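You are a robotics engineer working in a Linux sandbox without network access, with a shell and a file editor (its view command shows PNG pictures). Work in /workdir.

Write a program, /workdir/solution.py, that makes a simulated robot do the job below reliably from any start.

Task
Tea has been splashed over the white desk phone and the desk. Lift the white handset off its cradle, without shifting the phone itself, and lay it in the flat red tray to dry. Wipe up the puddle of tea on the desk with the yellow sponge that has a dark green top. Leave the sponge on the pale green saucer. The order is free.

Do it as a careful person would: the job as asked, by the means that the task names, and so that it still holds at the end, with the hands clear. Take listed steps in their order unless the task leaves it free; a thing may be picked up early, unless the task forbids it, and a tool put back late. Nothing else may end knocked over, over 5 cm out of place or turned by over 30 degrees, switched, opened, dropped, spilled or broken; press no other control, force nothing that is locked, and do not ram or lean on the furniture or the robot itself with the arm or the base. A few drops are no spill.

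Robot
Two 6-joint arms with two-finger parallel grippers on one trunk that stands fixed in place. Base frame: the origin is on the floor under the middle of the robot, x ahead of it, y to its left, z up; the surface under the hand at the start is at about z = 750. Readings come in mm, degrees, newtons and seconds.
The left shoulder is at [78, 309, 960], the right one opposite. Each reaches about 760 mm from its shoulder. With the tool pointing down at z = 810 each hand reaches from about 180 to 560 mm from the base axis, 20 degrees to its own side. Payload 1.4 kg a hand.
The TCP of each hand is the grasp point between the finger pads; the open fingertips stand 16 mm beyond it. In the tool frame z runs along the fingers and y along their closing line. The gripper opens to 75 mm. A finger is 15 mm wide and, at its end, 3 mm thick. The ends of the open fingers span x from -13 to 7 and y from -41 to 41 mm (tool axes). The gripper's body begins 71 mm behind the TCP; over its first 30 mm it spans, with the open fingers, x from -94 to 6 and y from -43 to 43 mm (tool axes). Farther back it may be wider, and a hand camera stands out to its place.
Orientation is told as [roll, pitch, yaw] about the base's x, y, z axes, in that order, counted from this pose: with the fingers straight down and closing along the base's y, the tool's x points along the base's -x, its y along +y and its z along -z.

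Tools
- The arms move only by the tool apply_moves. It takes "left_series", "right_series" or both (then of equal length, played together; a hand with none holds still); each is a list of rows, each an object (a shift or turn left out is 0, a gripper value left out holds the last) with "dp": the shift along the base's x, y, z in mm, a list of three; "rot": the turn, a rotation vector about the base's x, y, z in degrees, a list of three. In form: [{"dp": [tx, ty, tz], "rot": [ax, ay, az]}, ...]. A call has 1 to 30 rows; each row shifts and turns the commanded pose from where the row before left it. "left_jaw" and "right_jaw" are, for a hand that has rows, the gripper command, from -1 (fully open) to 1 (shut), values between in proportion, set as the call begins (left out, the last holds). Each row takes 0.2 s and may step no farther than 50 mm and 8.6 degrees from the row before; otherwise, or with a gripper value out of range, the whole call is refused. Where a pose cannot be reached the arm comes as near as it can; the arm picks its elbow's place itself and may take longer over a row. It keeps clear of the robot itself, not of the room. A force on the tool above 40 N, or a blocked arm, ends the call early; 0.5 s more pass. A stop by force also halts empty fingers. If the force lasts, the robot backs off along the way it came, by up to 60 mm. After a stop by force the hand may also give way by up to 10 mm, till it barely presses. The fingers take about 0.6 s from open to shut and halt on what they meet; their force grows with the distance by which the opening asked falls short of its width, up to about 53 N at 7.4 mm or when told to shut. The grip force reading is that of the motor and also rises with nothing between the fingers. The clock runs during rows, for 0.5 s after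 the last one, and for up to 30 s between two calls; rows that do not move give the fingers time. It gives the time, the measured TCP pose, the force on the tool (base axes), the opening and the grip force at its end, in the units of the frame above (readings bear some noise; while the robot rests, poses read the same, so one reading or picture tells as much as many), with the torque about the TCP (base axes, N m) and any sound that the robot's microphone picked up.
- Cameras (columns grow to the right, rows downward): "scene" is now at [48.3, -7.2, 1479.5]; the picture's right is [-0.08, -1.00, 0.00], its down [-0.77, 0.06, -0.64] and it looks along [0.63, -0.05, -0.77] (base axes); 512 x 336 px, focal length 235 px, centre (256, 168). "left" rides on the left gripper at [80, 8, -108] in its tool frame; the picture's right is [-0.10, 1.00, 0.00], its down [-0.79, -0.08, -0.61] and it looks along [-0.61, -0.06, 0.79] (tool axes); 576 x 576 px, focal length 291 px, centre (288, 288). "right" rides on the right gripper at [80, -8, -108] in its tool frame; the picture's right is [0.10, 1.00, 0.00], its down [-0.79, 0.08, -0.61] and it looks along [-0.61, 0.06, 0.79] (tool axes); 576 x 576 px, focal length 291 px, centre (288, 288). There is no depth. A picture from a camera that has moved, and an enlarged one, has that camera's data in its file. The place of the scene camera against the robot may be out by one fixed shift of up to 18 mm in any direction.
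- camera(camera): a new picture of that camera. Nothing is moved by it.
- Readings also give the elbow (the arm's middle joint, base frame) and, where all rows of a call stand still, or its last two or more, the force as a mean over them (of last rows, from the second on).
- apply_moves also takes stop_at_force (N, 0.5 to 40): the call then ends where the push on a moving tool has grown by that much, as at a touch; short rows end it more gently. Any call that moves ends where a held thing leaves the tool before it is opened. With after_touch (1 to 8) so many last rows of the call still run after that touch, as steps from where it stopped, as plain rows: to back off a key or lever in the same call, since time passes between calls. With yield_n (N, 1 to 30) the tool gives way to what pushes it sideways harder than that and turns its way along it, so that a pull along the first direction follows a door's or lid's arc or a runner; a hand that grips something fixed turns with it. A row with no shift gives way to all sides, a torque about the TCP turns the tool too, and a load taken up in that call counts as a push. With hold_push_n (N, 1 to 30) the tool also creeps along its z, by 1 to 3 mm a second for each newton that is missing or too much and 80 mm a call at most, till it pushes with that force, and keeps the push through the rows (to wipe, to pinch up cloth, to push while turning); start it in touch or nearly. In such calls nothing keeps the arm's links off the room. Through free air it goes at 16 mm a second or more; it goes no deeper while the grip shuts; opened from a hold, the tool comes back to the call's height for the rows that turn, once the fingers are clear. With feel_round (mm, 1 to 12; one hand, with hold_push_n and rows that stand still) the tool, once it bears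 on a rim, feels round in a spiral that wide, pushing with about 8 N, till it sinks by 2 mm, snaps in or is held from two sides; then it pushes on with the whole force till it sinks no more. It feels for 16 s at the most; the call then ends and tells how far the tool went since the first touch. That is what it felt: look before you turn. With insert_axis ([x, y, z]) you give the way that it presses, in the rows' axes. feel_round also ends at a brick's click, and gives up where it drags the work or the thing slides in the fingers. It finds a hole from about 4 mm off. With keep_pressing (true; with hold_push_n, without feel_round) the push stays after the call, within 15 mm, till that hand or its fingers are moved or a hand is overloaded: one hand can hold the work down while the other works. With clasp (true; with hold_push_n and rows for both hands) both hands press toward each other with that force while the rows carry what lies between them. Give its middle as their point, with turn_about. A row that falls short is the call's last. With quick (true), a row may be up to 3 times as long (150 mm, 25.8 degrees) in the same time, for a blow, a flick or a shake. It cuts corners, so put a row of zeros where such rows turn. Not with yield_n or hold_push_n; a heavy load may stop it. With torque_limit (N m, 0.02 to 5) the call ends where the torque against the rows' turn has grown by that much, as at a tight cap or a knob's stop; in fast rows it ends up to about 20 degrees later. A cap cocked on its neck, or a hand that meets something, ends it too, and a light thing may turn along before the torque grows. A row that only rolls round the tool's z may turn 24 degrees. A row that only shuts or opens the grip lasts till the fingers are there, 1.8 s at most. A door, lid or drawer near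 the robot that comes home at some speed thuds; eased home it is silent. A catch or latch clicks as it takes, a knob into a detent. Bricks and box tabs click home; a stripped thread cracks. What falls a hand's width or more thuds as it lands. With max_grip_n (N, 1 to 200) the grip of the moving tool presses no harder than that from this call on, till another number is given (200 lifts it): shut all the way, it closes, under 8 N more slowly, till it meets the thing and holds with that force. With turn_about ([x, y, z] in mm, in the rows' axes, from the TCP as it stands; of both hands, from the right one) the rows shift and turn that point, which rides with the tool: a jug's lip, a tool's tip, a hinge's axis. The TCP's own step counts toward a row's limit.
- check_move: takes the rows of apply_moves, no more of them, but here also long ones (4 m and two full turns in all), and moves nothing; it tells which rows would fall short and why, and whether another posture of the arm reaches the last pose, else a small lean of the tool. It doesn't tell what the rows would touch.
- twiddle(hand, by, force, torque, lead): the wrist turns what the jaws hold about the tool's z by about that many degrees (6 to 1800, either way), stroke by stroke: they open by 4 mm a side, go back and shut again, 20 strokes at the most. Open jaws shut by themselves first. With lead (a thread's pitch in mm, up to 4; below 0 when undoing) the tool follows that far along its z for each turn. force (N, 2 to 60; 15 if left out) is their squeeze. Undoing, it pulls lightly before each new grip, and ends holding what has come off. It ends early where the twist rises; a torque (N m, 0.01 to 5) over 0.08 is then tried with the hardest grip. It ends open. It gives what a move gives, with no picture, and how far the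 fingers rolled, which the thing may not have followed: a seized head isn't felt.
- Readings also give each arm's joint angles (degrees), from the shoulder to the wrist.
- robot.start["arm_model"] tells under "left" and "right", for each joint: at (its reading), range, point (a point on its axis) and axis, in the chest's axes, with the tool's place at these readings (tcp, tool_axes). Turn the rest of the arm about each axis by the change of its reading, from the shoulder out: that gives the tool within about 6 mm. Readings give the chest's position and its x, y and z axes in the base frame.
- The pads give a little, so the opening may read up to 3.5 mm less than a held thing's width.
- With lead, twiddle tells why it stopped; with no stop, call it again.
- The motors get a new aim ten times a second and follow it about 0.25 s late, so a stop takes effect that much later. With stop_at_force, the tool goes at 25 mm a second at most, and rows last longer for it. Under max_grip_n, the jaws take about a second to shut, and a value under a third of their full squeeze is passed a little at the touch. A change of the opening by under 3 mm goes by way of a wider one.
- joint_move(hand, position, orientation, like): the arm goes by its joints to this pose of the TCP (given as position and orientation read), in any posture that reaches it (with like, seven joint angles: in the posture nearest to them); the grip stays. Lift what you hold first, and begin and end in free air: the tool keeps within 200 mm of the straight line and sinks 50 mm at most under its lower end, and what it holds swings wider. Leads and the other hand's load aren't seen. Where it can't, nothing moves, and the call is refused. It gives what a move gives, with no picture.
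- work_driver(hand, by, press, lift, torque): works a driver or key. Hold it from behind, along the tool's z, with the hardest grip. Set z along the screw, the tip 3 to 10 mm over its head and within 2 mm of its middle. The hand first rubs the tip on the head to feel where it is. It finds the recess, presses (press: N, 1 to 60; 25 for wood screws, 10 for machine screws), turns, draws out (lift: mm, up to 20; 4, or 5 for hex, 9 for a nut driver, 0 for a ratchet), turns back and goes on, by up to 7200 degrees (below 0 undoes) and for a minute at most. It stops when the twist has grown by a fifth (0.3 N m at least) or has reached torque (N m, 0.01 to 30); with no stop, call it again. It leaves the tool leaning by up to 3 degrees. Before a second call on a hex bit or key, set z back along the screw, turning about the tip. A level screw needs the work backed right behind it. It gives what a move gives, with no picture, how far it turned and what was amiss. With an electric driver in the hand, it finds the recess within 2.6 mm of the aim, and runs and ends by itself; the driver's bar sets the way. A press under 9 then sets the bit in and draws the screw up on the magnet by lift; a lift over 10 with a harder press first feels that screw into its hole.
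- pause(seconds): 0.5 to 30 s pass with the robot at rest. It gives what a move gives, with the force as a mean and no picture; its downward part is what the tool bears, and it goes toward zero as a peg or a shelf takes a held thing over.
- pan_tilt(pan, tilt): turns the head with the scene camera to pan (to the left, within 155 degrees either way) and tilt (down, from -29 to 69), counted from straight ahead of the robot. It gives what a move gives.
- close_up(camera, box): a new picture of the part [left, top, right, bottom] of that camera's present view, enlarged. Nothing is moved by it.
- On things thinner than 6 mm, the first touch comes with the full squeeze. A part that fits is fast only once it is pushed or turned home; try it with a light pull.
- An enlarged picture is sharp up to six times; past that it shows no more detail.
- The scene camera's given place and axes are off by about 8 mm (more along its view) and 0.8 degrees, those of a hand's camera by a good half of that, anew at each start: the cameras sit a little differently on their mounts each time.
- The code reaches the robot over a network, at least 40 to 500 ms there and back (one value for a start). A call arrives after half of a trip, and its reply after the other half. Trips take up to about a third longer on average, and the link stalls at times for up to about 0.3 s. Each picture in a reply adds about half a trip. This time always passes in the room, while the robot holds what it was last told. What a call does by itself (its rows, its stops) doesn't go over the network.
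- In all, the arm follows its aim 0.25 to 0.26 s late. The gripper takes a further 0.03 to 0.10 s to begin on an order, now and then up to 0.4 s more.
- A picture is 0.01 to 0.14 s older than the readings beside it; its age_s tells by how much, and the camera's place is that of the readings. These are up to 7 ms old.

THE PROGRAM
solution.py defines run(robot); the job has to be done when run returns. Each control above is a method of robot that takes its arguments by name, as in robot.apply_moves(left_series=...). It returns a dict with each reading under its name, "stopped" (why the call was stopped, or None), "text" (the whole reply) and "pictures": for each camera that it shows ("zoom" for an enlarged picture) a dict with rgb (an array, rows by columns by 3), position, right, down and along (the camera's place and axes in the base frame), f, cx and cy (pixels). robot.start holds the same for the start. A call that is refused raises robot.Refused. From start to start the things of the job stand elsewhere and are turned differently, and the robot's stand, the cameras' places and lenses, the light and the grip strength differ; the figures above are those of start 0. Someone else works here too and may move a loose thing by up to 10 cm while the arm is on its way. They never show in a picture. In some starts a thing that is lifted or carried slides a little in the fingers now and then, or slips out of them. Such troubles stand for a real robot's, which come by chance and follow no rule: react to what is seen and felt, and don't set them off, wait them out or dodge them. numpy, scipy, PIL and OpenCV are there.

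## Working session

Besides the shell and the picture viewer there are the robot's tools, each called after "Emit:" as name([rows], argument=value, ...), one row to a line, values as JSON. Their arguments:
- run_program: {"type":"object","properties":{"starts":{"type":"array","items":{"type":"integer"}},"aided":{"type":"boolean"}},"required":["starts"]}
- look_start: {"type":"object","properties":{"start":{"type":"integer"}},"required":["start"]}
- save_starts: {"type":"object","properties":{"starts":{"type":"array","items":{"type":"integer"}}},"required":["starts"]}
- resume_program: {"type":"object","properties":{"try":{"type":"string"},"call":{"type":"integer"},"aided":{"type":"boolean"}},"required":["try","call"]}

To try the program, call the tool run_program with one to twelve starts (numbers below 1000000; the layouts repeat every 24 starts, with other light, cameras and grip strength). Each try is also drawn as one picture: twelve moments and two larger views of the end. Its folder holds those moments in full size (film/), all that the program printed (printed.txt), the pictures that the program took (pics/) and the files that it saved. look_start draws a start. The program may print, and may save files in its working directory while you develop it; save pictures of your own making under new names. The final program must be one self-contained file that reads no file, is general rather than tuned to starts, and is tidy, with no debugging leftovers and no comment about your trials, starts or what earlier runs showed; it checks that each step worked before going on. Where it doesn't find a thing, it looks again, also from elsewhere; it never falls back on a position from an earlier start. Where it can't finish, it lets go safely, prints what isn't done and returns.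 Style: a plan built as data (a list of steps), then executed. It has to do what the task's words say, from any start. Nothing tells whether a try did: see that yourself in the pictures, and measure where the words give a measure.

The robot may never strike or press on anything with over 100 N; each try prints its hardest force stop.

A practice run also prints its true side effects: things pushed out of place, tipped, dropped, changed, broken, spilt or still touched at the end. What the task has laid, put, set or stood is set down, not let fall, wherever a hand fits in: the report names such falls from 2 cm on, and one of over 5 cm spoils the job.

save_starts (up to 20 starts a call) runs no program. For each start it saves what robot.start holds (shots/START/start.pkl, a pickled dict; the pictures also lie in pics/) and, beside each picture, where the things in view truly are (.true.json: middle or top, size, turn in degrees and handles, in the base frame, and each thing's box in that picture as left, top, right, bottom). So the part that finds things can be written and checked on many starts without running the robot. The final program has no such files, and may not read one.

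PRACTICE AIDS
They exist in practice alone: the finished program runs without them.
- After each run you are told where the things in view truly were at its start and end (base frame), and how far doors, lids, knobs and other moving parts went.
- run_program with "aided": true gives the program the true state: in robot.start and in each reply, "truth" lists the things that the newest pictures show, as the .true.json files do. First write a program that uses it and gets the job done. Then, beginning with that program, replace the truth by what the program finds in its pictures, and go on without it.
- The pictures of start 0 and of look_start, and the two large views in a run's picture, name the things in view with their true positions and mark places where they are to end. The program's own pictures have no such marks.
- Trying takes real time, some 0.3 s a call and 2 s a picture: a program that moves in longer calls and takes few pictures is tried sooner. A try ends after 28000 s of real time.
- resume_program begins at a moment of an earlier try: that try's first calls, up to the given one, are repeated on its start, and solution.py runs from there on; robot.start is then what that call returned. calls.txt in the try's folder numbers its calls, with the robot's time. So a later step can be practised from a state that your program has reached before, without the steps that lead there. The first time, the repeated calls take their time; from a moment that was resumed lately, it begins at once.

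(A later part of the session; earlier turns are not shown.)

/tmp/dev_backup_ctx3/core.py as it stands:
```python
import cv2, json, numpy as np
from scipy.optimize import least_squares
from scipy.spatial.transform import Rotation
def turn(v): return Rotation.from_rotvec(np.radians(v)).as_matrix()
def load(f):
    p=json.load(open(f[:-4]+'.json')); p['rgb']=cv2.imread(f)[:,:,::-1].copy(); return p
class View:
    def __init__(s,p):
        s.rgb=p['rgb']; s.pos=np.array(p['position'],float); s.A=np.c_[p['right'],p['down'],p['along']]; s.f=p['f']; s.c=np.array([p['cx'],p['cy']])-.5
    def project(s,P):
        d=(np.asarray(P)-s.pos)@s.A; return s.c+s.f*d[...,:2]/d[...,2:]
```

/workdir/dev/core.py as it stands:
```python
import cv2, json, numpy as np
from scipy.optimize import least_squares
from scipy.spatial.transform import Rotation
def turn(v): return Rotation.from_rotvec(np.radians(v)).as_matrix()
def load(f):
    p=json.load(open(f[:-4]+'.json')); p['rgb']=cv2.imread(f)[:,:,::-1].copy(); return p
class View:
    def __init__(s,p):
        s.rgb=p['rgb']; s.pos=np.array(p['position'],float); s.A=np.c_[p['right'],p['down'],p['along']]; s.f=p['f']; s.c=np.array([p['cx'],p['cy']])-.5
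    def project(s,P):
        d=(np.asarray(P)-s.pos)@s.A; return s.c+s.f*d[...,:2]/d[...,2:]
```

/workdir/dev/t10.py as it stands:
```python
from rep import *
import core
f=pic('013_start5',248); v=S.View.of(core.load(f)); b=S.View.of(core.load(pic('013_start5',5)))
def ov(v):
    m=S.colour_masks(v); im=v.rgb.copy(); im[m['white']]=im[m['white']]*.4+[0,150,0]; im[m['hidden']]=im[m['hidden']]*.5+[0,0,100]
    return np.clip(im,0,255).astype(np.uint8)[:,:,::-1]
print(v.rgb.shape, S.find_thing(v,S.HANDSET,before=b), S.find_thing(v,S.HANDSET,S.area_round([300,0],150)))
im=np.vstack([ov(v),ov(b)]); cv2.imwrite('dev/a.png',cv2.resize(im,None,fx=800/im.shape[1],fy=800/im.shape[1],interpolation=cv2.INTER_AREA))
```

Emit:
run_program(starts=[2,5,9,12,16], aided=true)

```text
start 2: the program ran to its end; ended at 219 s after 165 calls; force stops 0; side effects: none; picture: runs/015_start2/film.png
truly, at the start (base frame, mm): cordless phone handset middle [569.0, 275.0, 811.0], turned -87.0 degrees; void card tray bed top [600.0, -70.0, 754.0], turned -90.0 degrees; sponge middle [388.0, -154.0, 766.0]; saucer middle [393.0, -300.0, 756.0], turned 56.0 degrees; white printer scanner lid middle [570.0, 608.0, 921.0], turned to -0.0 degrees (shut 0.0, open 80.0); white printer middle [568.0, 628.0, 841.0], turned -178.0 degrees; void card tray middle [600.0, -70.0, 756.0], turned -90.0 degrees; desk phone star key middle [516.0, 197.0, 783.0], slid to -0.0 (shut 0.0, open 2.0); desk phone seven key middle [535.0, 198.0, 787.0], slid to -0.0 (shut 0.0, open 2.0); desk phone hash key middle [518.0, 155.0, 784.0], slid to -0.0 (shut 0.0, open 2.0); desk phone four key middle [553.0, 199.0, 791.0], slid to -0.0 (shut 0.0, open 2.0); white printer cord middle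 [689.0, 408.0, 762.0]; desk phone zero key middle [517.0, 176.0, 783.0], slid to -0.0 (shut 0.0, open 2.0); desk phone nine key middle [537.0, 156.0, 788.0], slid to -0.0 (shut 0.0, open 2.0); desk phone one key middle [572.0, 201.0, 796.0], slid to -0.0 (shut 0.0, open 2.0); desk phone eight key middle [536.0, 177.0, 788.0], slid to -0.0 (shut 0.0, open 2.0)
truly, at the end (base frame, mm): cordless phone handset middle [604.0, -83.0, 772.0], turned -2.0 degrees; void card tray bed top [599.0, -70.0, 754.0], turned -90.0 degrees; sponge middle [395.0, -296.0, 778.0]; saucer middle [393.0, -300.0, 756.0], turned 56.0 degrees; white printer scanner lid middle [570.0, 608.0, 921.0], turned to -0.0 degrees (shut 0.0, open 80.0); white printer middle [568.0, 628.0, 841.0], turned -178.0 degrees; desk phone star key middle [516.0, 197.0, 783.0], slid to -0.0 (shut 0.0, open 2.0); gift box middle [485.0, -706.0, 838.0], turned -91.0 degrees; desk phone seven key middle [534.0, 198.0, 787.0], slid to -0.0 (shut 0.0, open 2.0); desk phone zero key middle [517.0, 176.0, 783.0], slid to -0.0 (shut 0.0, open 2.0); desk phone four key middle [553.0, 199.0, 791.0], slid to -0.0 (shut 0.0, open 2.0); desk phone eight key middle [536.0, 177.0, 788.0], slid to -0.0 (shut 0.0, open 2.0)
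truly, parts that move: white printer scanner lid turns from 0 (shut) to 80 (open) degrees: -0 at the start, -0 to -0 on the way, -0 at the end; desk phone star key slides from 0 (shut) to 2 (open) mm: -0 at the start, -0 to -0 on the way, -0 at the end; desk phone seven key slides from 0 (shut) to 2 (open) mm: -0 at the start, -0 to -0 on the way, -0 at the end; desk phone hash key slides from 0 (shut) to 2 (open) mm: -0 at the start, -0 to -0 on the way, -0 at the end; desk phone four key slides from 0 (shut) to 2 (open) mm: -0 at the start, -0 to -0 on the way, -0 at the end; desk phone zero key slides from 0 (shut) to 2 (open) mm: -0 at the start, -0 to -0 on the way, -0 at the end; desk phone nine key slides from 0 (shut) to 2 (open) mm: -0 at the start, -0 to -0 on the way, -0 at the end; desk phone one key slides from 0 (shut) to 2 (open) mm: -0 at the start, -0 to -0 on the way, -0 at the end

start 5: the program ran to its end; ended at 251 s after 186 calls; force stops 0; side effects: none; picture: runs/015_start5/film.png
truly, at the start (base frame, mm): cordless phone handset middle [519.0, 175.0, 811.0], turned -87.0 degrees; void card tray bed top [550.0, -170.0, 754.0], turned -90.0 degrees; sponge middle [290.0, -131.0, 766.0]; saucer middle [456.0, -403.0, 756.0], turned -20.0 degrees; white printer scanner lid middle [520.0, 508.0, 921.0], turned to -0.0 degrees (shut 0.0, open 80.0); void card tray middle [550.0, -170.0, 756.0], turned -90.0 degrees; white printer middle [518.0, 528.0, 841.0], turned -178.0 degrees; desk phone hash key middle [468.0, 55.0, 784.0], slid to -0.0 (shut 0.0, open 2.0); desk phone nine key middle [487.0, 56.0, 788.0], slid to -0.0 (shut 0.0, open 2.0); desk phone six key middle [506.0, 58.0, 792.0], slid to -0.0 (shut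 0.0, open 2.0); desk phone three key middle [525.0, 59.0, 797.0], slid to -0.0 (shut 0.0, open 2.0); desk phone zero key middle [467.0, 76.0, 783.0], slid to -0.0 (shut 0.0, open 2.0); desk phone eight key middle [486.0, 77.0, 788.0], slid to -0.0 (shut 0.0, open 2.0); desk phone five key middle [505.0, 78.0, 792.0], slid to -0.0 (shut 0.0, open 2.0); desk phone two key middle [524.0, 80.0, 796.0], slid to -0.0 (shut 0.0, open 2.0); desk phone star key middle [466.0, 97.0, 783.0], slid to -0.0 (shut 0.0, open 2.0)
truly, at the end (base frame, mm): cordless phone handset middle [551.0, -178.0, 772.0], turned 1.0 degrees; void card tray bed top [550.0, -170.0, 754.0], turned -90.0 degrees; sponge middle [462.0, -406.0, 778.0]; saucer middle [456.0, -403.0, 756.0], turned -20.0 degrees; white printer scanner lid middle [520.0, 508.0, 921.0], turned to -0.0 degrees (shut 0.0, open 80.0); white printer middle [518.0, 528.0, 841.0], turned -178.0 degrees; gift box cord handle middle [372.0, -805.0, 891.0], turned to 138.0 degrees (shut -25.0, open 138.0)
truly, parts that move: white printer scanner lid turns from 0 (shut) to 80 (open) degrees: -0 at the start, -0 to -0 on the way, -0 at the end; desk phone hash key slides from 0 (shut) to 2 (open) mm: -0 at the start, -0 to -0 on the way, -0 at the end; desk phone nine key slides from 0 (shut) to 2 (open) mm: -0 at the start, -0 to -0 on the way, -0 at the end; desk phone six key slides from 0 (shut) to 2 (open) mm: -0 at the start, -0 to -0 on the way, -0 at the end; desk phone three key slides from 0 (shut) to 2 (open) mm: -0 at the start, -0 to -0 on the way, -0 at the end; desk phone zero key slides from 0 (shut) to 2 (open) mm: -0 at the start, -0 to -0 on the way, -0 at the end; desk phone eight key slides from 0 (shut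) to 2 (open) mm: -0 at the start, -0 to -0 on the way, -0 at the end; desk phone five key slides from 0 (shut) to 2 (open) mm: -0 at the start, -0 to -0 on the way, -0 at the end

start 9: the program ran to its end; ended at 326 s after 231 calls; force stops 0; side effects: none; picture: runs/015_start9/film.png
truly, at the start (base frame, mm): cordless phone handset middle [569.0, 225.0, 811.0], turned -87.0 degrees; void card tray bed top [600.0, -120.0, 754.0], turned -90.0 degrees; sponge middle [298.0, -61.0, 766.0]; saucer middle [308.0, -361.0, 756.0], turned 62.0 degrees; white printer scanner lid middle [570.0, 558.0, 921.0], turned to -0.0 degrees (shut 0.0, open 80.0); white printer middle [568.0, 578.0, 841.0], turned -178.0 degrees; void card tray middle [600.0, -120.0, 756.0], turned -90.0 degrees; desk phone hash key middle [518.0, 105.0, 784.0], slid to -0.0 (shut 0.0, open 2.0); desk phone nine key middle [537.0, 106.0, 788.0], slid to -0.0 (shut 0.0, open 2.0); desk phone zero key middle [517.0, 126.0, 783.0], slid to -0.0 (shut 0.0, open 2.0); desk phone star key middle [516.0, 147.0, 783.0], slid to -0.0 (shut 0.0, open 2.0); desk phone eight key middle [536.0, 127.0, 788.0], slid to -0.0 (shut 0.0, open 2.0); desk phone seven key middle [535.0, 148.0, 787.0], slid to -0.0 (shut 0.0, open 2.0); desk phone five key middle [555.0, 128.0, 792.0], slid to -0.0 (shut 0.0, open 2.0); desk phone four key middle [553.0, 149.0, 791.0], slid to -0.0 (shut 0.0, open 2.0); desk phone one key middle [572.0, 151.0, 796.0], slid to -0.0 (shut 0.0, open 2.0)
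truly, at the end (base frame, mm): cordless phone handset middle [603.0, -131.0, 772.0], turned 1.0 degrees; void card tray bed top [600.0, -120.0, 754.0], turned -90.0 degrees; sponge middle [311.0, -365.0, 778.0]; saucer middle [308.0, -361.0, 756.0], turned 62.0 degrees; white printer scanner lid middle [570.0, 558.0, 921.0], turned to -0.0 degrees (shut 0.0, open 80.0); white printer middle [568.0, 578.0, 841.0], turned -178.0 degrees; gift box cord handle middle [422.0, -755.0, 891.0], turned to 138.0 degrees (shut -25.0, open 138.0)
truly, parts that move: white printer scanner lid turns from 0 (shut) to 80 (open) degrees: -0 at the start, -0 to -0 on the way, -0 at the end; desk phone hash key slides from 0 (shut) to 2 (open) mm: -0 at the start, -0 to -0 on the way, -0 at the end; desk phone nine key slides from 0 (shut) to 2 (open) mm: -0 at the start, -0 to -0 on the way, -0 at the end; desk phone zero key slides from 0 (shut) to 2 (open) mm: -0 at the start, -0 to -0 on the way, -0 at the end; desk phone star key slides from 0 (shut) to 2 (open) mm: -0 at the start, -0 to -0 on the way, -0 at the end; desk phone eight key slides from 0 (shut) to 2 (open) mm: -0 at the start, -0 to -0 on the way, -0 at the end; desk phone seven key slides from 0 (shut) to 2 (open) mm: -0 at the start, -0 to -0 on the way, -0 at the end; desk phone five key slides from 0 (shut) to 2 (open) mm: -0 at the start, -0 to -0 on the way, -0 at the end

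start 12: the program ran to its end; ended at 228 s after 159 calls; force stops 0; side effects: none; picture: runs/015_start12/film.png
truly, at the start (base frame, mm): cordless phone handset middle [519.0, 275.0, 811.0], turned -87.0 degrees; void card tray bed top [550.0, -70.0, 754.0], turned -90.0 degrees; sponge middle [245.0, -89.0, 766.0]; saucer middle [359.0, -281.0, 756.0], turned -59.0 degrees; white printer scanner lid middle [520.0, 608.0, 921.0], turned to -0.0 degrees (shut 0.0, open 80.0); white printer middle [518.0, 628.0, 841.0], turned -178.0 degrees; white printer cord middle [639.0, 408.0, 762.0]; desk phone star key middle [466.0, 197.0, 783.0], slid to -0.0 (shut 0.0, open 2.0); desk phone seven key middle [485.0, 198.0, 787.0], slid to -0.0 (shut 0.0, open 2.0); desk phone four key middle [503.0, 199.0, 791.0], slid to -0.0 (shut 0.0, open 2.0); void card tray middle [550.0, -70.0, 756.0], turned -90.0 degrees; desk phone one key middle [522.0, 201.0, 796.0], slid to -0.0 (shut 0.0, open 2.0); desk phone zero key middle [467.0, 176.0, 783.0], slid to -0.0 (shut 0.0, open 2.0); desk phone eight key middle [486.0, 177.0, 788.0], slid to -0.0 (shut 0.0, open 2.0); desk phone middle [528.0, 210.0, 787.0], turned -87.0 degrees; desk phone five key middle [505.0, 178.0, 792.0], slid to -0.0 (shut 0.0, open 2.0)
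truly, at the end (base frame, mm): cordless phone handset middle [555.0, -79.0, 772.0], turned 0.0 degrees; void card tray bed top [550.0, -70.0, 754.0], turned -90.0 degrees; sponge middle [363.0, -278.0, 778.0]; saucer middle [359.0, -281.0, 756.0], turned -59.0 degrees; gift box cord handle middle [372.0, -705.0, 891.0], turned to 138.0 degrees (shut -25.0, open 138.0); white printer scanner lid middle [520.0, 608.0, 921.0], turned to -0.0 degrees (shut 0.0, open 80.0); white printer middle [518.0, 628.0, 841.0], turned -178.0 degrees; desk phone star key middle [466.0, 196.0, 783.0], slid to -0.0 (shut 0.0, open 2.0); gift box middle [435.0, -706.0, 838.0], turned -91.0 degrees; desk phone seven key middle [484.0, 198.0, 787.0], slid to -0.0 (shut 0.0, open 2.0); desk phone zero key middle [467.0, 175.0, 783.0], slid to -0.0 (shut 0.0, open 2.0); desk phone four key middle [503.0, 199.0, 791.0], slid to -0.0 (shut 0.0, open 2.0); desk phone eight key middle [486.0, 177.0, 788.0], slid to -0.0 (shut 0.0, open 2.0); desk phone hash key middle [468.0, 155.0, 784.0], slid to -0.0 (shut 0.0, open 2.0); desk phone one key middle [522.0, 200.0, 796.0], slid to -0.0 (shut 0.0, open 2.0); desk phone five key middle [504.0, 178.0, 792.0], slid to -0.0 (shut 0.0, open 2.0)
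truly, parts that move: white printer scanner lid turns from 0 (shut) to 80 (open) degrees: -0 at the start, -0 to -0 on the way, -0 at the end; desk phone star key slides from 0 (shut) to 2 (open) mm: -0 at the start, -0 to -0 on the way, -0 at the end; desk phone seven key slides from 0 (shut) to 2 (open) mm: -0 at the start, -0 to -0 on the way, -0 at the end; desk phone four key slides from 0 (shut) to 2 (open) mm: -0 at the start, -0 to -0 on the way, -0 at the end; desk phone one key slides from 0 (shut) to 2 (open) mm: -0 at the start, -0 to -0 on the way, -0 at the end; desk phone zero key slides from 0 (shut) to 2 (open) mm: -0 at the start, -0 to -0 on the way, -0 at the end; desk phone eight key slides from 0 (shut) to 2 (open) mm: -0 at the start, -0 to -0 on the way, -0 at the end; desk phone five key slides from 0 (shut) to 2 (open) mm: -0 at the start, -0 to -0 on the way, -0 at the end

start 16: the program ran to its end; ended at 250 s after 170 calls; force stops 0; side effects: none; picture: runs/015_start16/film.png
truly, at the start (base frame, mm): cordless phone handset middle [569.0, 275.0, 811.0], turned -87.0 degrees; void card tray bed top [600.0, -70.0, 754.0], turned -90.0 degrees; sponge middle [341.0, -163.0, 766.0]; saucer middle [529.0, -276.0, 756.0], turned 36.0 degrees; white printer scanner lid middle [570.0, 608.0, 921.0], turned to -0.0 degrees (shut 0.0, open 80.0); white printer middle [568.0, 628.0, 841.0], turned -178.0 degrees; void card tray middle [600.0, -70.0, 756.0], turned -90.0 degrees; desk phone star key middle [516.0, 197.0, 783.0], slid to -0.0 (shut 0.0, open 2.0); desk phone seven key middle [535.0, 198.0, 787.0], slid to -0.0 (shut 0.0, open 2.0); desk phone four key middle [553.0, 199.0, 791.0], slid to -0.0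 (shut 0.0, open 2.0); desk phone zero key middle [517.0, 176.0, 783.0], slid to -0.0 (shut 0.0, open 2.0); white printer cord middle [689.0, 408.0, 762.0]; desk phone hash key middle [518.0, 155.0, 784.0], slid to -0.0 (shut 0.0, open 2.0); desk phone one key middle [572.0, 201.0, 796.0], slid to -0.0 (shut 0.0, open 2.0); desk phone eight key middle [536.0, 177.0, 788.0], slid to -0.0 (shut 0.0, open 2.0); desk phone nine key middle [537.0, 156.0, 788.0], slid to -0.0 (shut 0.0, open 2.0)
truly, at the end (base frame, mm): cordless phone handset middle [605.0, -78.0, 772.0], turned -1.0 degrees; void card tray bed top [600.0, -70.0, 754.0], turned -90.0 degrees; sponge middle [534.0, -277.0, 778.0]; saucer middle [529.0, -276.0, 756.0], turned 36.0 degrees; white printer scanner lid middle [570.0, 608.0, 921.0], turned to -0.0 degrees (shut 0.0, open 80.0); desk phone star key middle [516.0, 197.0, 783.0], slid to -0.0 (shut 0.0, open 2.0); gift box middle [485.0, -706.0, 838.0], turned -91.0 degrees; white printer middle [568.0, 628.0, 841.0], turned -178.0 degrees; desk phone seven key middle [535.0, 198.0, 787.0], slid to -0.0 (shut 0.0, open 2.0); desk phone zero key middle [517.0, 176.0, 783.0], slid to -0.0 (shut 0.0, open 2.0); desk phone four key middle [553.0, 199.0, 791.0], slid to -0.0 (shut 0.0, open 2.0); desk phone eight key middle [536.0, 177.0, 788.0], slid to -0.0 (shut 0.0, open 2.0); desk phone hash key middle [518.0, 155.0, 784.0], slid to -0.0 (shut 0.0, open 2.0)
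truly, parts that move: white printer scanner lid turns from 0 (shut) to 80 (open) degrees: -0 at the start, -0 to -0 on the way, -0 at the end; desk phone star key slides from 0 (shut) to 2 (open) mm: -0 at the start, -0 to -0 on the way, -0 at the end; desk phone seven key slides from 0 (shut) to 2 (open) mm: -0 at the start, -0 to -0 on the way, -0 at the end; desk phone four key slides from 0 (shut) to 2 (open) mm: -0 at the start, -0 to -0 on the way, -0 at the end; desk phone zero key slides from 0 (shut) to 2 (open) mm: -0 at the start, -0 to -0 on the way, -0 at the end; desk phone hash key slides from 0 (shut) to 2 (open) mm: -0 at the start, -0 to -0 on the way, -0 at the end; desk phone one key slides from 0 (shut) to 2 (open) mm: -0 at the start, -0 to -0 on the way, -0 at the end; desk phone eight key slides from 0 (shut) to 2 (open) mm: -0 at the start, -0 to -0 on the way, -0 at the end
```

```bash
cd /workdir; for s in 12 2; do grep -n "key=\|=====\|left_jaw=1" runs/015_start$s/log.txt | sed -E 's/^[0-9]+:([0-9]+) .*(key=\[[^]]*\]).*/\1 \2/; s/^[0-9]+:([0-9]+) apply.*left_jaw=1.*/\1 GRIP/; s/^[0-9]+:=====/=/' | grep -v result | awk '{k=$2$3$4; if(k!=p)print; p=k}' | tr '\n' ';' | cut -c1-500; echo; done; python3 dev/t10.py
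```

```text
= find the phone and the puddle;4 key=[505.0, 178.0, 792.0];= wipe up the tea;9 key=[505.0, 178.0, 792.0];= leave the sponge on the saucer;53 key=[505.0, 178.0, 792.0];= lift the handset off its cradle;62 key=[505.0, 178.0, 792.0];90 GRIP;104 key=[504.0, 178.0, 792.0];= lay the handset in the tray;107 key=[504.0, 178.0, 792.0];= find the phone and the puddle;= wipe up the tea;143 key=[504.0, 178.0, 792.0];= leave the sponge on the saucer;145 key=[504.0, 178.0, 792.0];= lift the handset off its c

= find the phone and the puddle;7 key=[555.0, 178.0, 792.0];= wipe up the tea;16 key=[555.0, 178.0, 792.0];= leave the sponge on the saucer;= lift the handset off its cradle;72 key=[555.0, 178.0, 792.0];86 GRIP;= lay the handset in the tray;112 key=[555.0, 178.0, 792.0];= find the phone and the puddle;= wipe up the tea;= leave the sponge on the saucer;= lift the handset off its cradle;= lay the handset in the tray;

(336, 512, 3) None None
```

View /workdir/dev/a.png

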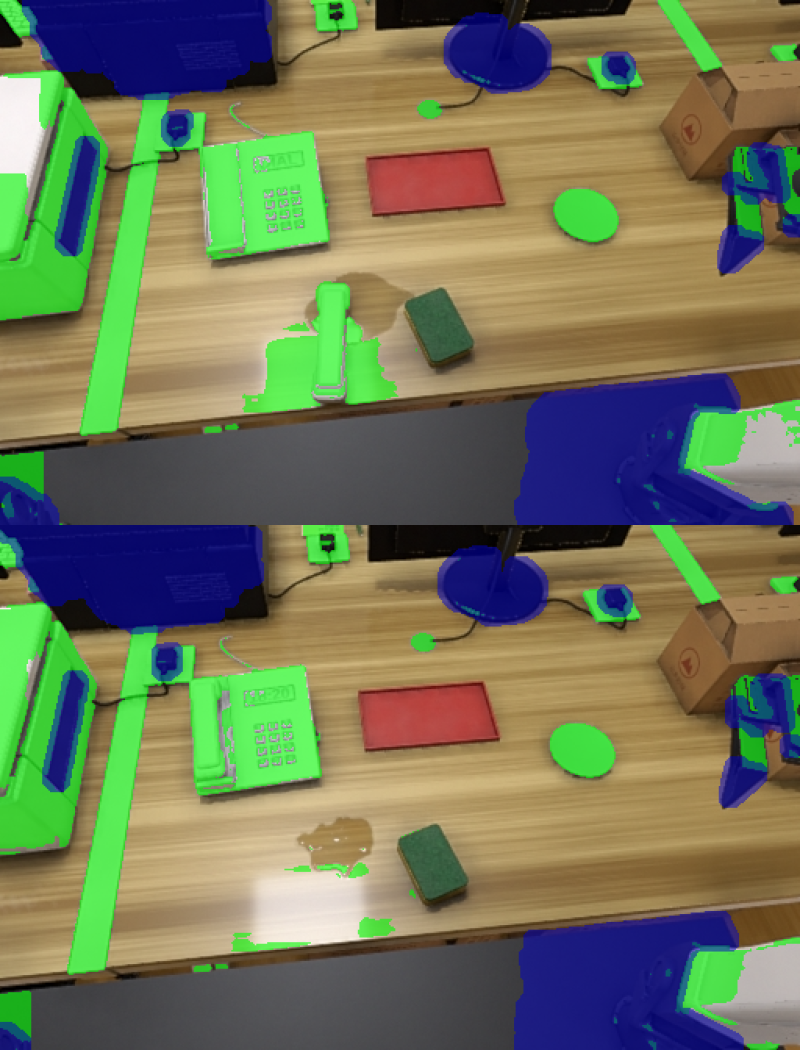

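```bash
cd /workdir && wc -l dev/p*.py solution.py && cat dev/p1_see.py
```

```text
   401 dev/p1_see.py
    75 dev/p2_desk.py
   187 dev/p3_hand.py
   451 dev/p4_job.py
    10 dev/pic.py
  1220 solution.py
  2344 total
"""Wipe up the tea, leave the sponge on the saucer and lay the handset in the tray.

The head camera surveys the desk; the hand cameras line up every grip and every
set-down. Neither arm reaches both the cradle and the tray, so the left hand lays
the handset on a free patch of the wiped desk and the right hand takes it on.
Lengths are in mm, angles in degrees, places in the base frame.
"""
from dataclasses import dataclass, replace
from typing import Callable

import cv2
import numpy as np
from scipy import ndimage
from scipy.optimize import least_squares
from scipy.spatial.transform import Rotation

DESK_Z = 750.0
SAUCER_TOP, TRAY_BED = DESK_Z + 12.0, DESK_Z + 4.0
WORK_AREA = (170.0, 740.0, -580.0, 400.0)   # x from, x to, y from, y to
UP = np.array([0.0, 0.0, 1.0])


# ---------------------------------------------------------------- geometry

def turn(x=0.0, y=0.0, z=0.0):
    """The rotation matrix of a rotation vector."""
    return Rotation.from_rotvec([x, y, z], degrees=True).as_matrix()


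def turn_between(start, end):
    """The rotation vector that takes one set of axes to another."""
    return Rotation.from_matrix(end @ start.T).as_rotvec(degrees=True)


def heading(yaw):
    return turn(z=yaw)[:, 0]


def nearest_yaw(yaw, wanted):
    """Of a line's two directions, the one nearer to the wanted one."""
    return wanted + (yaw - wanted + 90.0) % 180.0 - 90.0


def rounded_box(length, width, radius, bottom, top, shift=0.0, bevel=0.0):
    """Points whose convex hull is a box with rounded corners and bevelled edges."""
    angles = np.radians(np.arange(7.5, 360.0, 15.0))
    rim = np.c_[np.cos(angles), np.sin(angles)]
    corners = np.sign(rim) * [length / 2 - radius, width / 2 - radius] + [shift, 0.0]
    levels = {(bottom, bevel), (bottom + bevel, 0.0), (top - bevel, 0.0), (top, bevel)}
    return np.vstack([np.c_[corners + (radius - inset) * rim, np.full(len(rim), z)]
                      for z, inset in sorted(levels)])


def box_distance(points, size, radius=0.0):
    """Signed distance of plane points from a rounded rectangle about the origin."""
    beyond = np.abs(points[..., :2]) - np.asarray(size) / 2 + radius
    return (np.linalg.norm(np.maximum(beyond, 0), axis=-1)
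            + np.minimum(beyond.max(axis=-1), 0) - radius)


@dataclass(frozen=True)
class Spot:
    """Where a thing stands: the middle of its foot and the direction of its length."""
    place: np.ndarray
    yaw: float

    def to_base(self, local):
        return self.place + np.asarray(local, float) @ turn(z=self.yaw).T

    def to_local(self, points):
        return (np.asarray(points, float) - self.place) @ turn(z=self.yaw)


@dataclass(frozen=True, eq=False)
class Thing:
    """What a thing looks like: a colour, a footprint and the solids of that colour."""
    name: str
    colour: str
    size: tuple
    radius: float
    level: float
    solids: tuple


SPONGE = Thing("sponge", "green", (94.0, 64.0), 8.0, 29.0, (rounded_box(93, 63, 8, 26, 30),))
SAUCER = Thing("saucer", "mint", (100.0, 100.0), 50.0, 12.0, (rounded_box(100, 100, 50, 11, 12),))
TRAY = Thing("tray", "red", (220.0, 120.0), 2.0, 8.0, (rounded_box(220, 120, 2, 1, 12),))
HANDSET = Thing("handset", "white", (164.0, 46.0), 8.0, 22.0,
                (rounded_box(142, 36, 7, 18, 36, bevel=4),
                 rounded_box(42, 46, 9, 0, 24, shift=61, bevel=5),
                 rounded_box(42, 46, 9, 0, 24, shift=-61, bevel=5)))

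# The phone is told by its keypad. Its sloping face has x up the slope and y to the left.
FACE_SLOPE = 13.0
KEYPAD_HEIGHT = 40.0
KEYS = np.array([[19.4 * row, 21.0 * column, 0.0]
                 for row in (-1.5, -0.5, 0.5, 1.5) for column in (-1, 0, 1)])
KEY_SIZE = (14.5, 16.5)
DISPLAY_MIDDLE, DISPLAY_SIZE = (82.0, 0.0), (28.0, 80.0)
CRADLE = np.array([36.0, 92.0, 14.0])       # the handset's middle, from the keypad's
PHONE_MIDDLE, PHONE_SIZE = (34.0, 30.5, 0.0), (188.0, 184.0)


def face_frame(phone):
    """The keypad's middle and the axes of the phone's face."""
    return phone.place + KEYPAD_HEIGHT * UP, turn(z=phone.yaw) @ turn(y=-FACE_SLOPE)


# ---------------------------------------------------------------- pictures

@dataclass(frozen=True)
class View:
    """A picture with its camera. `pivot` is the TCP if the camera rides on a hand;
    `screens` are the corner points of solids that hide a part of the desk."""
    rgb: np.ndarray
    place: np.ndarray
    axes: np.ndarray
    focal: float
    centre: np.ndarray
    pivot: np.ndarray = None
    screens: tuple = ()

    @staticmethod
    def of(picture, shift=(0.0, 0.0, 0.0), **more):
        axes = np.column_stack([picture["right"], picture["down"], picture["along"]])
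        return View(np.asarray(picture["rgb"], np.float32), np.add(picture["position"], shift), axes,
                    picture["f"], np.array([picture["cx"], picture["cy"]]) - 0.5, **more)

    def project(self, points):
        seen = (np.asarray(points, float) - self.place) @ self.axes
        return self.centre + self.focal * seen[..., :2] / np.maximum(seen[..., 2:], 1.0)

    def shows(self, pixels):
        return ((pixels > 2) & (pixels < np.array(self.rgb.shape[1::-1]) - 3)).all(axis=-1)

    def sample(self, image, points):
        """The image's values at a grid of points in space; zero outside the picture."""
        pixels = np.clip(self.project(points), -9, 9999).astype(np.float32)
        return cv2.remap(image.astype(np.float32), pixels[..., 0], pixels[..., 1], cv2.INTER_LINEAR)

    def corrected(self, tilt_x, tilt_y, rise):
        """The view if the hand is truly tilted and raised by this much from its reading."""
        if self.pivot is None:
            return self
        tilt = turn(tilt_x, tilt_y)
        return replace(self, axes=tilt @ self.axes,
                       place=self.pivot + tilt @ (self.place - self.pivot) + rise * UP)


def level_grid(area, z, step):
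    """Points on a level plane, indexed by x and then y."""
    x, y = np.meshgrid(np.arange(area[0], area[1], step), np.arange(area[2], area[3], step),
                       indexing="ij")
    return np.dstack([x, y, np.full_like(x, z)])


def area_round(place, reach):
    return (place[0] - reach, place[0] + reach, place[1] - reach, place[1] + reach)


def balanced(view):
    """The picture's channels, scaled so that the desk's wood has a standard colour."""
    rgb = cv2.GaussianBlur(view.rgb, (0, 0), 0.8) + 1.0
    red, green, blue = np.moveaxis(rgb, 2, 0)
    wood = ((blue < 0.85 * np.minimum(red, green)) & (blue > 0.35 * green)
            & (red < 1.4 * green) & (green < 1.2 * red) & (green > 60))
    if view.pivot is not None:
        wood[int(0.65 * len(wood)):] = False
    if wood.sum() > 500:
        rgb = rgb * np.array([200.0, 175.0, 115.0]) / np.median(rgb[wood], axis=0)
    return np.moveaxis(rgb, 2, 0)


def widened(mask, pixels):
    return cv2.dilate(mask.astype(np.uint8), np.ones((2 * pixels + 1,) * 2, np.uint8)) > 0


def colour_masks(view):
    """The pixels of each thing's colour, and those that the black grippers and the screens hide."""
    red, green, blue = balanced(view)
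    greenish = (green > 1.16 * red) & (green > 1.1 * blue)
    sponge = ndimage.binary_opening(greenish & (green > 1.6 * red) & (green > 20), iterations=2)
    black = (np.maximum(red, green) < 75) & (red < 1.5 * green) & (blue > 0.7 * red) & ~greenish
    hidden = widened(ndimage.binary_opening(black, iterations=3), 4).astype(np.uint8)
    for screen in view.screens:
        corners = np.clip(view.project(screen), -9999, 9999).astype(np.int32)
        cv2.fillConvexPoly(hidden, cv2.convexHull(corners), 1)
    if view.pivot is not None:
        hidden[int(0.67 * len(hidden)):] = 1
    pale = (blue > 0.8 * red) & (green > 70) & (green < 1.45 * red)
    white = pale
    if view.pivot is None:      # from above, the desk's sheen is pale too, but broader than the handset
        size = int(80.0 * view.focal / (view.place[2] - DESK_Z))
        white = pale & (cv2.morphologyEx(blue.astype(np.float32), cv2.MORPH_TOPHAT, np.ones((size, size))) > 25.0)
    return {"green": greenish & widened(sponge, 4),
            "red": ((red > 1.65 * green) & (blue > 0.6 * green) | (red > 2.2 * green)) & (red > 40),
            "mint": pale & (green > 1.0 * red) & (green > 0.9 * blue),
            "pale": pale,
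            "white": white,
            "hidden": hidden > 0}


def fit_spot(view, guess, misses, scales, rise=0.0):
    """Fit a thing's spot, and a hand's own error, so that `misses` (pixels) vanish.

    The spot comes back as the arm must read to be there, with the misses left."""
    def all_misses(values):
        spot = Spot(np.array([values[0], values[1], guess.place[2]]), values[2])
        return misses(view.corrected(*values[3:]), spot)

    def residuals(values, scale):
        miss = all_misses(values)
        softened = np.sign(miss) * scale * np.sqrt(np.log1p((miss / scale) ** 2))
        priors = (values - first) / [25.0, 25.0, 30.0, 3.0, 3.0, 4.0]
        return np.r_[softened * min(1.0, np.sqrt(40.0 / len(miss))), priors]

    first = np.array([guess.place[0], guess.place[1], guess.yaw, 0.0, 0.0, 0.0])
    values = np.r_[first[:5], rise]
    for scale in scales:
        values = least_squares(residuals, values, args=(scale,), max_nfev=25, xtol=1e-5).x
    place = np.array([values[0], values[1], guess.place[2] - values[5]])
    return Spot(place, values[2]), all_misses(values)


def silhouette_distance(view, thing, spot, pixels):
    """Signed distance of pixels from the outline that the thing has at this spot."""
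    distances = []
    for solid in thing.solids:
        corners = view.project(spot.to_base(solid))
        hull = corners[cv2.convexHull(corners.astype(np.float32), returnPoints=False)[:, 0]]
        sides = np.roll(hull, -1, axis=0) - hull
        normals = sides[:, ::-1] * [1, -1] / (np.linalg.norm(sides, axis=1, keepdims=True) + 1e-9)
        distances.append((pixels @ normals.T - (hull * normals).sum(axis=1)).max(axis=1))
    return np.min(distances, axis=0)


def match_footprint(layers, grid, thing):
    """Where, in which layer of evidence, the footprint best covers +1 and is ringed by -1.

    Gives the spot, the layer, and how well what shows there agrees."""
    def summed(image, kernel):
        return cv2.filter2D(image, -1, kernel.astype(np.float32), borderType=cv2.BORDER_CONSTANT)

    step = grid[1, 0, 0] - grid[0, 0, 0]
    half = step * np.ceil((np.hypot(*thing.size) / 2 + 24) / step)
    offsets = level_grid((-half, half + 1, -half, half + 1), 0.0, step)
    best = (-np.inf,)
    for yaw in np.arange(0.0, 180.0, 180.0 if thing is SAUCER else 7.5):
        distance = box_distance(offsets @ turn(z=yaw), thing.size, thing.radius)
        inside, ring = distance < 0, (distance > 6) & (distance < 24)
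        kernels = [inside / inside.sum(), -1.0 * ring / ring.sum()]
        scores = np.array([summed(evidence, sum(kernels)) for evidence in layers])
        if scores.max() > best[0]:
            best = (scores.max(), np.unravel_index(scores.argmax(), scores.shape), yaw, kernels)
    _, (layer, row, column), yaw, kernels = best
    agreement = min(summed(layers[layer], kernel)[row, column]
                    / max(summed(np.abs(layers[layer]), np.abs(kernel))[row, column], 0.2) for kernel in kernels)
    return Spot(grid[row, column] - thing.level * UP, yaw), layer, agreement


def find_thing(view, thing, area=WORK_AREA, foot=DESK_Z, before=None):
    """The spot of a thing that stands at height `foot` in the area, or None.

    What had the thing's colour in the view `before` is taken to be something else."""
    masks = colour_masks(view)
    mask, hidden = masks[thing.colour], masks["hidden"]
    grid = level_grid(area, foot + thing.level, 4.0)
    rises = (0.0,) if view.pivot is None else (0.0, -12.0, 12.0)
    layers = np.array([view.corrected(0, 0, rise).sample(np.where(mask, 1.0, hidden - 1.0), grid) for rise in rises])
    if before is not None:
        layers[:, before.sample(widened(colour_masks(before)[thing.colour], 2), grid) > 0] = 0.0
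    guess, layer, agreement = match_footprint(layers, grid, thing)
    if agreement < 0.3:
        return None

    contours, _ = cv2.findContours(mask.astype(np.uint8), cv2.RETR_EXTERNAL, cv2.CHAIN_APPROX_NONE)
    outline = np.vstack([c[:, 0] for c in contours])
    outline = outline[view.shows(outline) & ~hidden[outline[:, 1], outline[:, 0]]]
    per_mm = view.focal / ((guess.place - view.place) @ view.axes[:, 2])
    outline = outline[np.abs(silhouette_distance(view.corrected(0, 0, rises[layer]), thing, guess, outline))
                      < 18 * per_mm]
    if len(outline) < 40:
        return None
    outline = outline[::len(outline) // 300 + 1]
    spot, misses = fit_spot(view, guess, lambda v, s: silhouette_distance(v, thing, s, outline) + 0.5,
                            scales=(4 * per_mm, 1.5), rise=rises[layer])
    return spot if np.mean(np.abs(misses) < 1.5 + 1.5 * per_mm) > 0.5 else None


def key_pattern(view, phone, area):
    """The phone's face, seen square on at 1 mm a pixel: how dark each point is for its white."""
    origin, axes = face_frame(phone)
    grid = level_grid(area, 0.0, 1.0)
    face = view.sample(view.rgb.min(axis=2), origin + grid @ axes.T)
    face = cv2.morphologyEx(cv2.GaussianBlur(face, (0, 0), 0.6), cv2.MORPH_OPEN, np.ones((3, 3)))
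    white = cv2.morphologyEx(face, cv2.MORPH_CLOSE, np.ones((21, 21)))
    return grid, np.clip((white - face) / (white + 20.0), 0.0, 0.3)


def key_template(area):
    grid = level_grid(area, 0.0, 1.0)[..., :2]
    keys = np.min([box_distance(grid - key[:2], KEY_SIZE) for key in KEYS], axis=0) < 0
    return cv2.GaussianBlur(keys.astype(np.float32), (0, 0), 1.0)


def match_keypad(view, around, reach, yaws):
    """The phone's spot and score where the keypad's pattern fits best near a place."""
    template = key_template((-55, 56, -47, 48))
    best = (-1.0, None)
    for yaw in yaws:
        phone = Spot(around, yaw)
        grid, dark = key_pattern(view, phone, (-reach - 55, reach + 56, -reach - 47, reach + 48))
        scores = cv2.matchTemplate(dark + 1e-3 * (np.indices(dark.shape).sum(axis=0) % 2).astype(np.float32),
                                   template, cv2.TM_CCOEFF_NORMED)
        row, column = np.unravel_index(scores.argmax(), scores.shape)
        if scores[row, column] > best[0]:
            origin, axes = face_frame(phone)
            ray = origin + axes @ grid[row + 55, column + 47] - view.place
            keypad = view.place + ray * (origin[2] - view.place[2]) / ray[2]
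            best = (scores[row, column], Spot(keypad - KEYPAD_HEIGHT * UP, yaw))
    return best[1], best[0]


def fit_keys(view, phone):
    """Refine the phone's spot from the middles of the single keys; None if too few show."""
    origin, axes = face_frame(phone)
    grid, dark = key_pattern(view, phone, (-55, 56, -47, 48))
    single = (box_distance(level_grid((-10, 11, -11, 12), 0.0, 1.0), KEY_SIZE) < 0).astype(np.float32)
    scores = cv2.matchTemplate(np.pad(dark, ((10, 10), (11, 11))), cv2.GaussianBlur(single, (0, 0), 1.0),
                               cv2.TM_CCOEFF_NORMED)
    keys, pixels = [], []
    for key in KEYS:
        near = np.abs(grid - key).max(axis=2) < 6
        peak = scores[near].max()
        corners = view.project(origin + (key + rounded_box(*KEY_SIZE, 1.0, 0.0, 0.0) * 1.3) @ axes.T)
        if peak > 0.4 and view.shows(corners).all():
            weights = np.maximum(scores[near] - 0.8 * peak, 0)
            keys.append(key)
            pixels.append(view.project(origin + axes @ np.average(grid[near], axis=0, weights=weights)))
    if len(keys) < 6:
        return None

    def misses(seen, spot):
        middle, face = face_frame(spot)
        return 2.0 * (seen.project(middle + np.array(keys) @ face.T) - pixels).ravel()

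    return fit_spot(view, phone, misses, scales=(8.0, 2.0))[0]


def display_darkness(view, phone):
    origin, axes = face_frame(phone)
    grid = level_grid((50, 114, -52, 53), 0.0, 2.0)
    face = view.sample(view.rgb.min(axis=2), origin + grid @ axes.T)
    distance = box_distance(grid[..., :2] - DISPLAY_MIDDLE, DISPLAY_SIZE)
    return np.percentile(face[distance > 5], 25) - face[distance < 0].mean()


def find_phone(view, near=None):
    """The phone's spot (under its keypad, facing up the slope), or None."""
    if near is None:
        grid = level_grid(WORK_AREA, DESK_Z + KEYPAD_HEIGHT, 2.0)
        pale = view.sample(colour_masks(view)["pale"], grid)
        face = view.sample(view.rgb.min(axis=2), grid)
        around = cv2.morphologyEx(face, cv2.MORPH_CLOSE, np.ones((11, 11)))
        speckled = cv2.blur(np.clip(1 - face / (around + 1), 0, 0.25), (33, 33)) * cv2.blur(pale, (45, 45)) ** 3
        middle = grid[np.unravel_index(speckled.argmax(), speckled.shape)] - KEYPAD_HEIGHT * UP
        phone, _ = match_keypad(view, middle, 90, np.arange(-180.0, 180.0, 6.0))
        flipped = Spot(phone.place, phone.yaw + 180.0)
        near = max(phone, flipped, key=lambda spot: display_darkness(view, spot))
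        near = Spot(near.place, (near.yaw + 180.0) % 360.0 - 180.0)
    foot = np.r_[near.place[:2], DESK_Z]
    phone, _ = match_keypad(view, foot, 120, near.yaw + np.arange(-24.0, 25.0, 4.0))
    phone, score = match_keypad(view, phone.place, 12, phone.yaw + np.arange(-4.0, 5.0, 2.0))
    return fit_keys(view, phone) if score > 0.5 else None


def find_fingertip(view, guess, outward):
    """The pixel of an open finger's tip, dark against the desk; None if it is unclear."""
    zoom, (x, y) = 4, np.round(guess).astype(int)
    window = cv2.resize(view.rgb[y - 30:y + 60, x - 40:x + 40].max(axis=2), None, fx=zoom, fy=zoom,
                        interpolation=cv2.INTER_CUBIC)
    seed = (85 * zoom, (40 + 20 * outward) * zoom)
    dark, bright = window[seed], np.median(window[:18 * zoom])
    labels, _ = ndimage.label(window < dark + 0.4 * (bright - dark))
    if bright < 1.8 * dark or not labels[seed]:
        return None
    rows, columns = np.nonzero(labels == labels[seed])
    tip = columns[rows < rows.min() + 4 * zoom]
    if rows.min() == 0 or np.ptp(tip) > 11 * zoom:
        return None
    return np.array([x - 40, y - 30]) + (np.array([tip.mean(), rows.min()]) + 0.5) / zoom - 0.5


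def camera_shift(view, fingertips):
    """How far a hand camera truly sits from its given place, judged by the fingertips."""
    pixels = [find_fingertip(view, guess, outward)
              for guess, outward in zip(view.project(fingertips), (-1, 1))]
    if any(pixel is None for pixel in pixels):
        return None
    fit = least_squares(lambda shift: (view.project(fingertips - shift) - pixels).ravel(), np.zeros(3))
    return fit.x if np.abs(fit.fun).max() < 2.0 and np.linalg.norm(fit.x) < 20.0 else None
```

```bash
cd /workdir && cat dev/p2_desk.py
```

```text
def wetness(view, area):
    """How much darker and browner than the wood along its grain each desk point is.

    Gives the grid, that measure, and where bare wood shows."""
    grid = level_grid((area[0], area[1], area[2] - 120, area[3] + 120), DESK_Z, 2.0)
    red, green, blue = balanced(view)
    masks = colour_masks(view)
    covered = masks["hidden"] | widened(masks["green"] | masks["red"], 3) | (green < 70) | (blue > 0.9 * red)
    bare = view.sample(~covered, grid) > 0.99
    changes = []
    for channel in (red, blue):
        light = np.log(view.sample(channel, grid) + 5.0)
        rows = [np.median(row[ok]) if ok.any() else 0.0 for row, ok in zip(light, bare)]
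        light = np.where(bare, light, np.array(rows)[:, None])
        grain = np.array([ndimage.median_filter(row, 131, mode="reflect") for row in light])
        changes.append(grain - light)
    wet = np.minimum(changes[1], 2.2 * (changes[1] - changes[0]))
    inner = np.s_[:, 60:-60]
    return grid[inner], np.clip(wet, 0.0, 0.5)[inner], bare[inner]


def wet_patches(view, area):
    """Each sharp-edged wet patch on the bare desk, as an array of its points."""
    grid, wet, bare = wetness(view, area)
    labels, count = ndimage.label(ndimage.binary_opening(wet > 0.17, np.ones((2, 2))))
    patches = []
    for label in range(1, count + 1):
        patch = ndimage.binary_fill_holes(labels == label)
        rim = widened(patch, 3) & ~widened(patch, 1)
        edge = patch & widened(~patch, 2)
        if bare[rim].mean() > 0.7 and np.median(wet[edge]) - np.median(wet[rim]) > 0.14:
            patches.append(grid[patch])
    return patches


def find_puddle(view, phone):
    """The points of the largest wet patch round about the phone, or None."""
    patches = wet_patches(view, area_round(phone.place, 340.0))
    return max((patch for patch in patches if len(patch) > 300 and np.std(patch[:, :2], axis=0).min() > 10),
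               key=len, default=None)


def puddle_shift(view, puddle):
    """How far from its supposed points a hand sees the puddle's edge; None if it is unclear."""
    def edges(image):
        return np.clip(cv2.GaussianBlur(image, (0, 0), 0.8) - cv2.GaussianBlur(image, (0, 0), 3.0), -0.1, 0.1)

    low, high = puddle.min(axis=0) - 14, puddle.max(axis=0) + 14
    shape = np.histogram2d(puddle[:, 0], puddle[:, 1], [np.arange(low[k] - 1, high[k], 2.0) for k in (0, 1)])[0]
    template = edges(0.4 * shape.astype(np.float32))
    grid = level_grid((low[0] - 44, high[0] + 44, low[1] - 44, high[1] + 44), DESK_Z, 2.0)
    scores = np.array([
        cv2.matchTemplate(edges(-np.log(view.corrected(0, 0, rise).sample(view.rgb[..., 2], grid) + 5.0)),
                          template, cv2.TM_CCOEFF_NORMED) for rise in np.arange(-16.0, 17.0, 4.0)])
    cell = np.unravel_index(scores.argmax(), scores.shape)
    return np.r_[2.0 * np.array(cell[1:]) - 44, 0.0] if scores[cell] > 0.35 else None


def tea_left(view, puddle):
    """The points in and round the puddle's place that are still wet, or hidden from view."""
    masks = colour_masks(view)
    hidden = view.sample(masks["hidden"] | masks["green"], puddle[None])[0] > 0.5
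    patches = [patch for patch in wet_patches(view, area_round(puddle.mean(axis=0), 90.0)) if len(patch) > 5]
    return np.vstack([puddle[hidden], *patches])


def saucer_offset(view, sponge):
    """How far off the saucer's middle a sponge lies, judged by the rim that shows round it."""
    grid = level_grid(area_round(sponge.place, 110.0), SAUCER_TOP, 1.5)
    mint = ndimage.binary_opening(view.sample(colour_masks(view)["mint"], grid) > 0.5, iterations=2)
    if mint.sum() < 150:
        return np.inf
    return np.percentile(np.linalg.norm((grid[mint] - sponge.place)[:, :2], axis=1), 98) - SAUCER.radius
```

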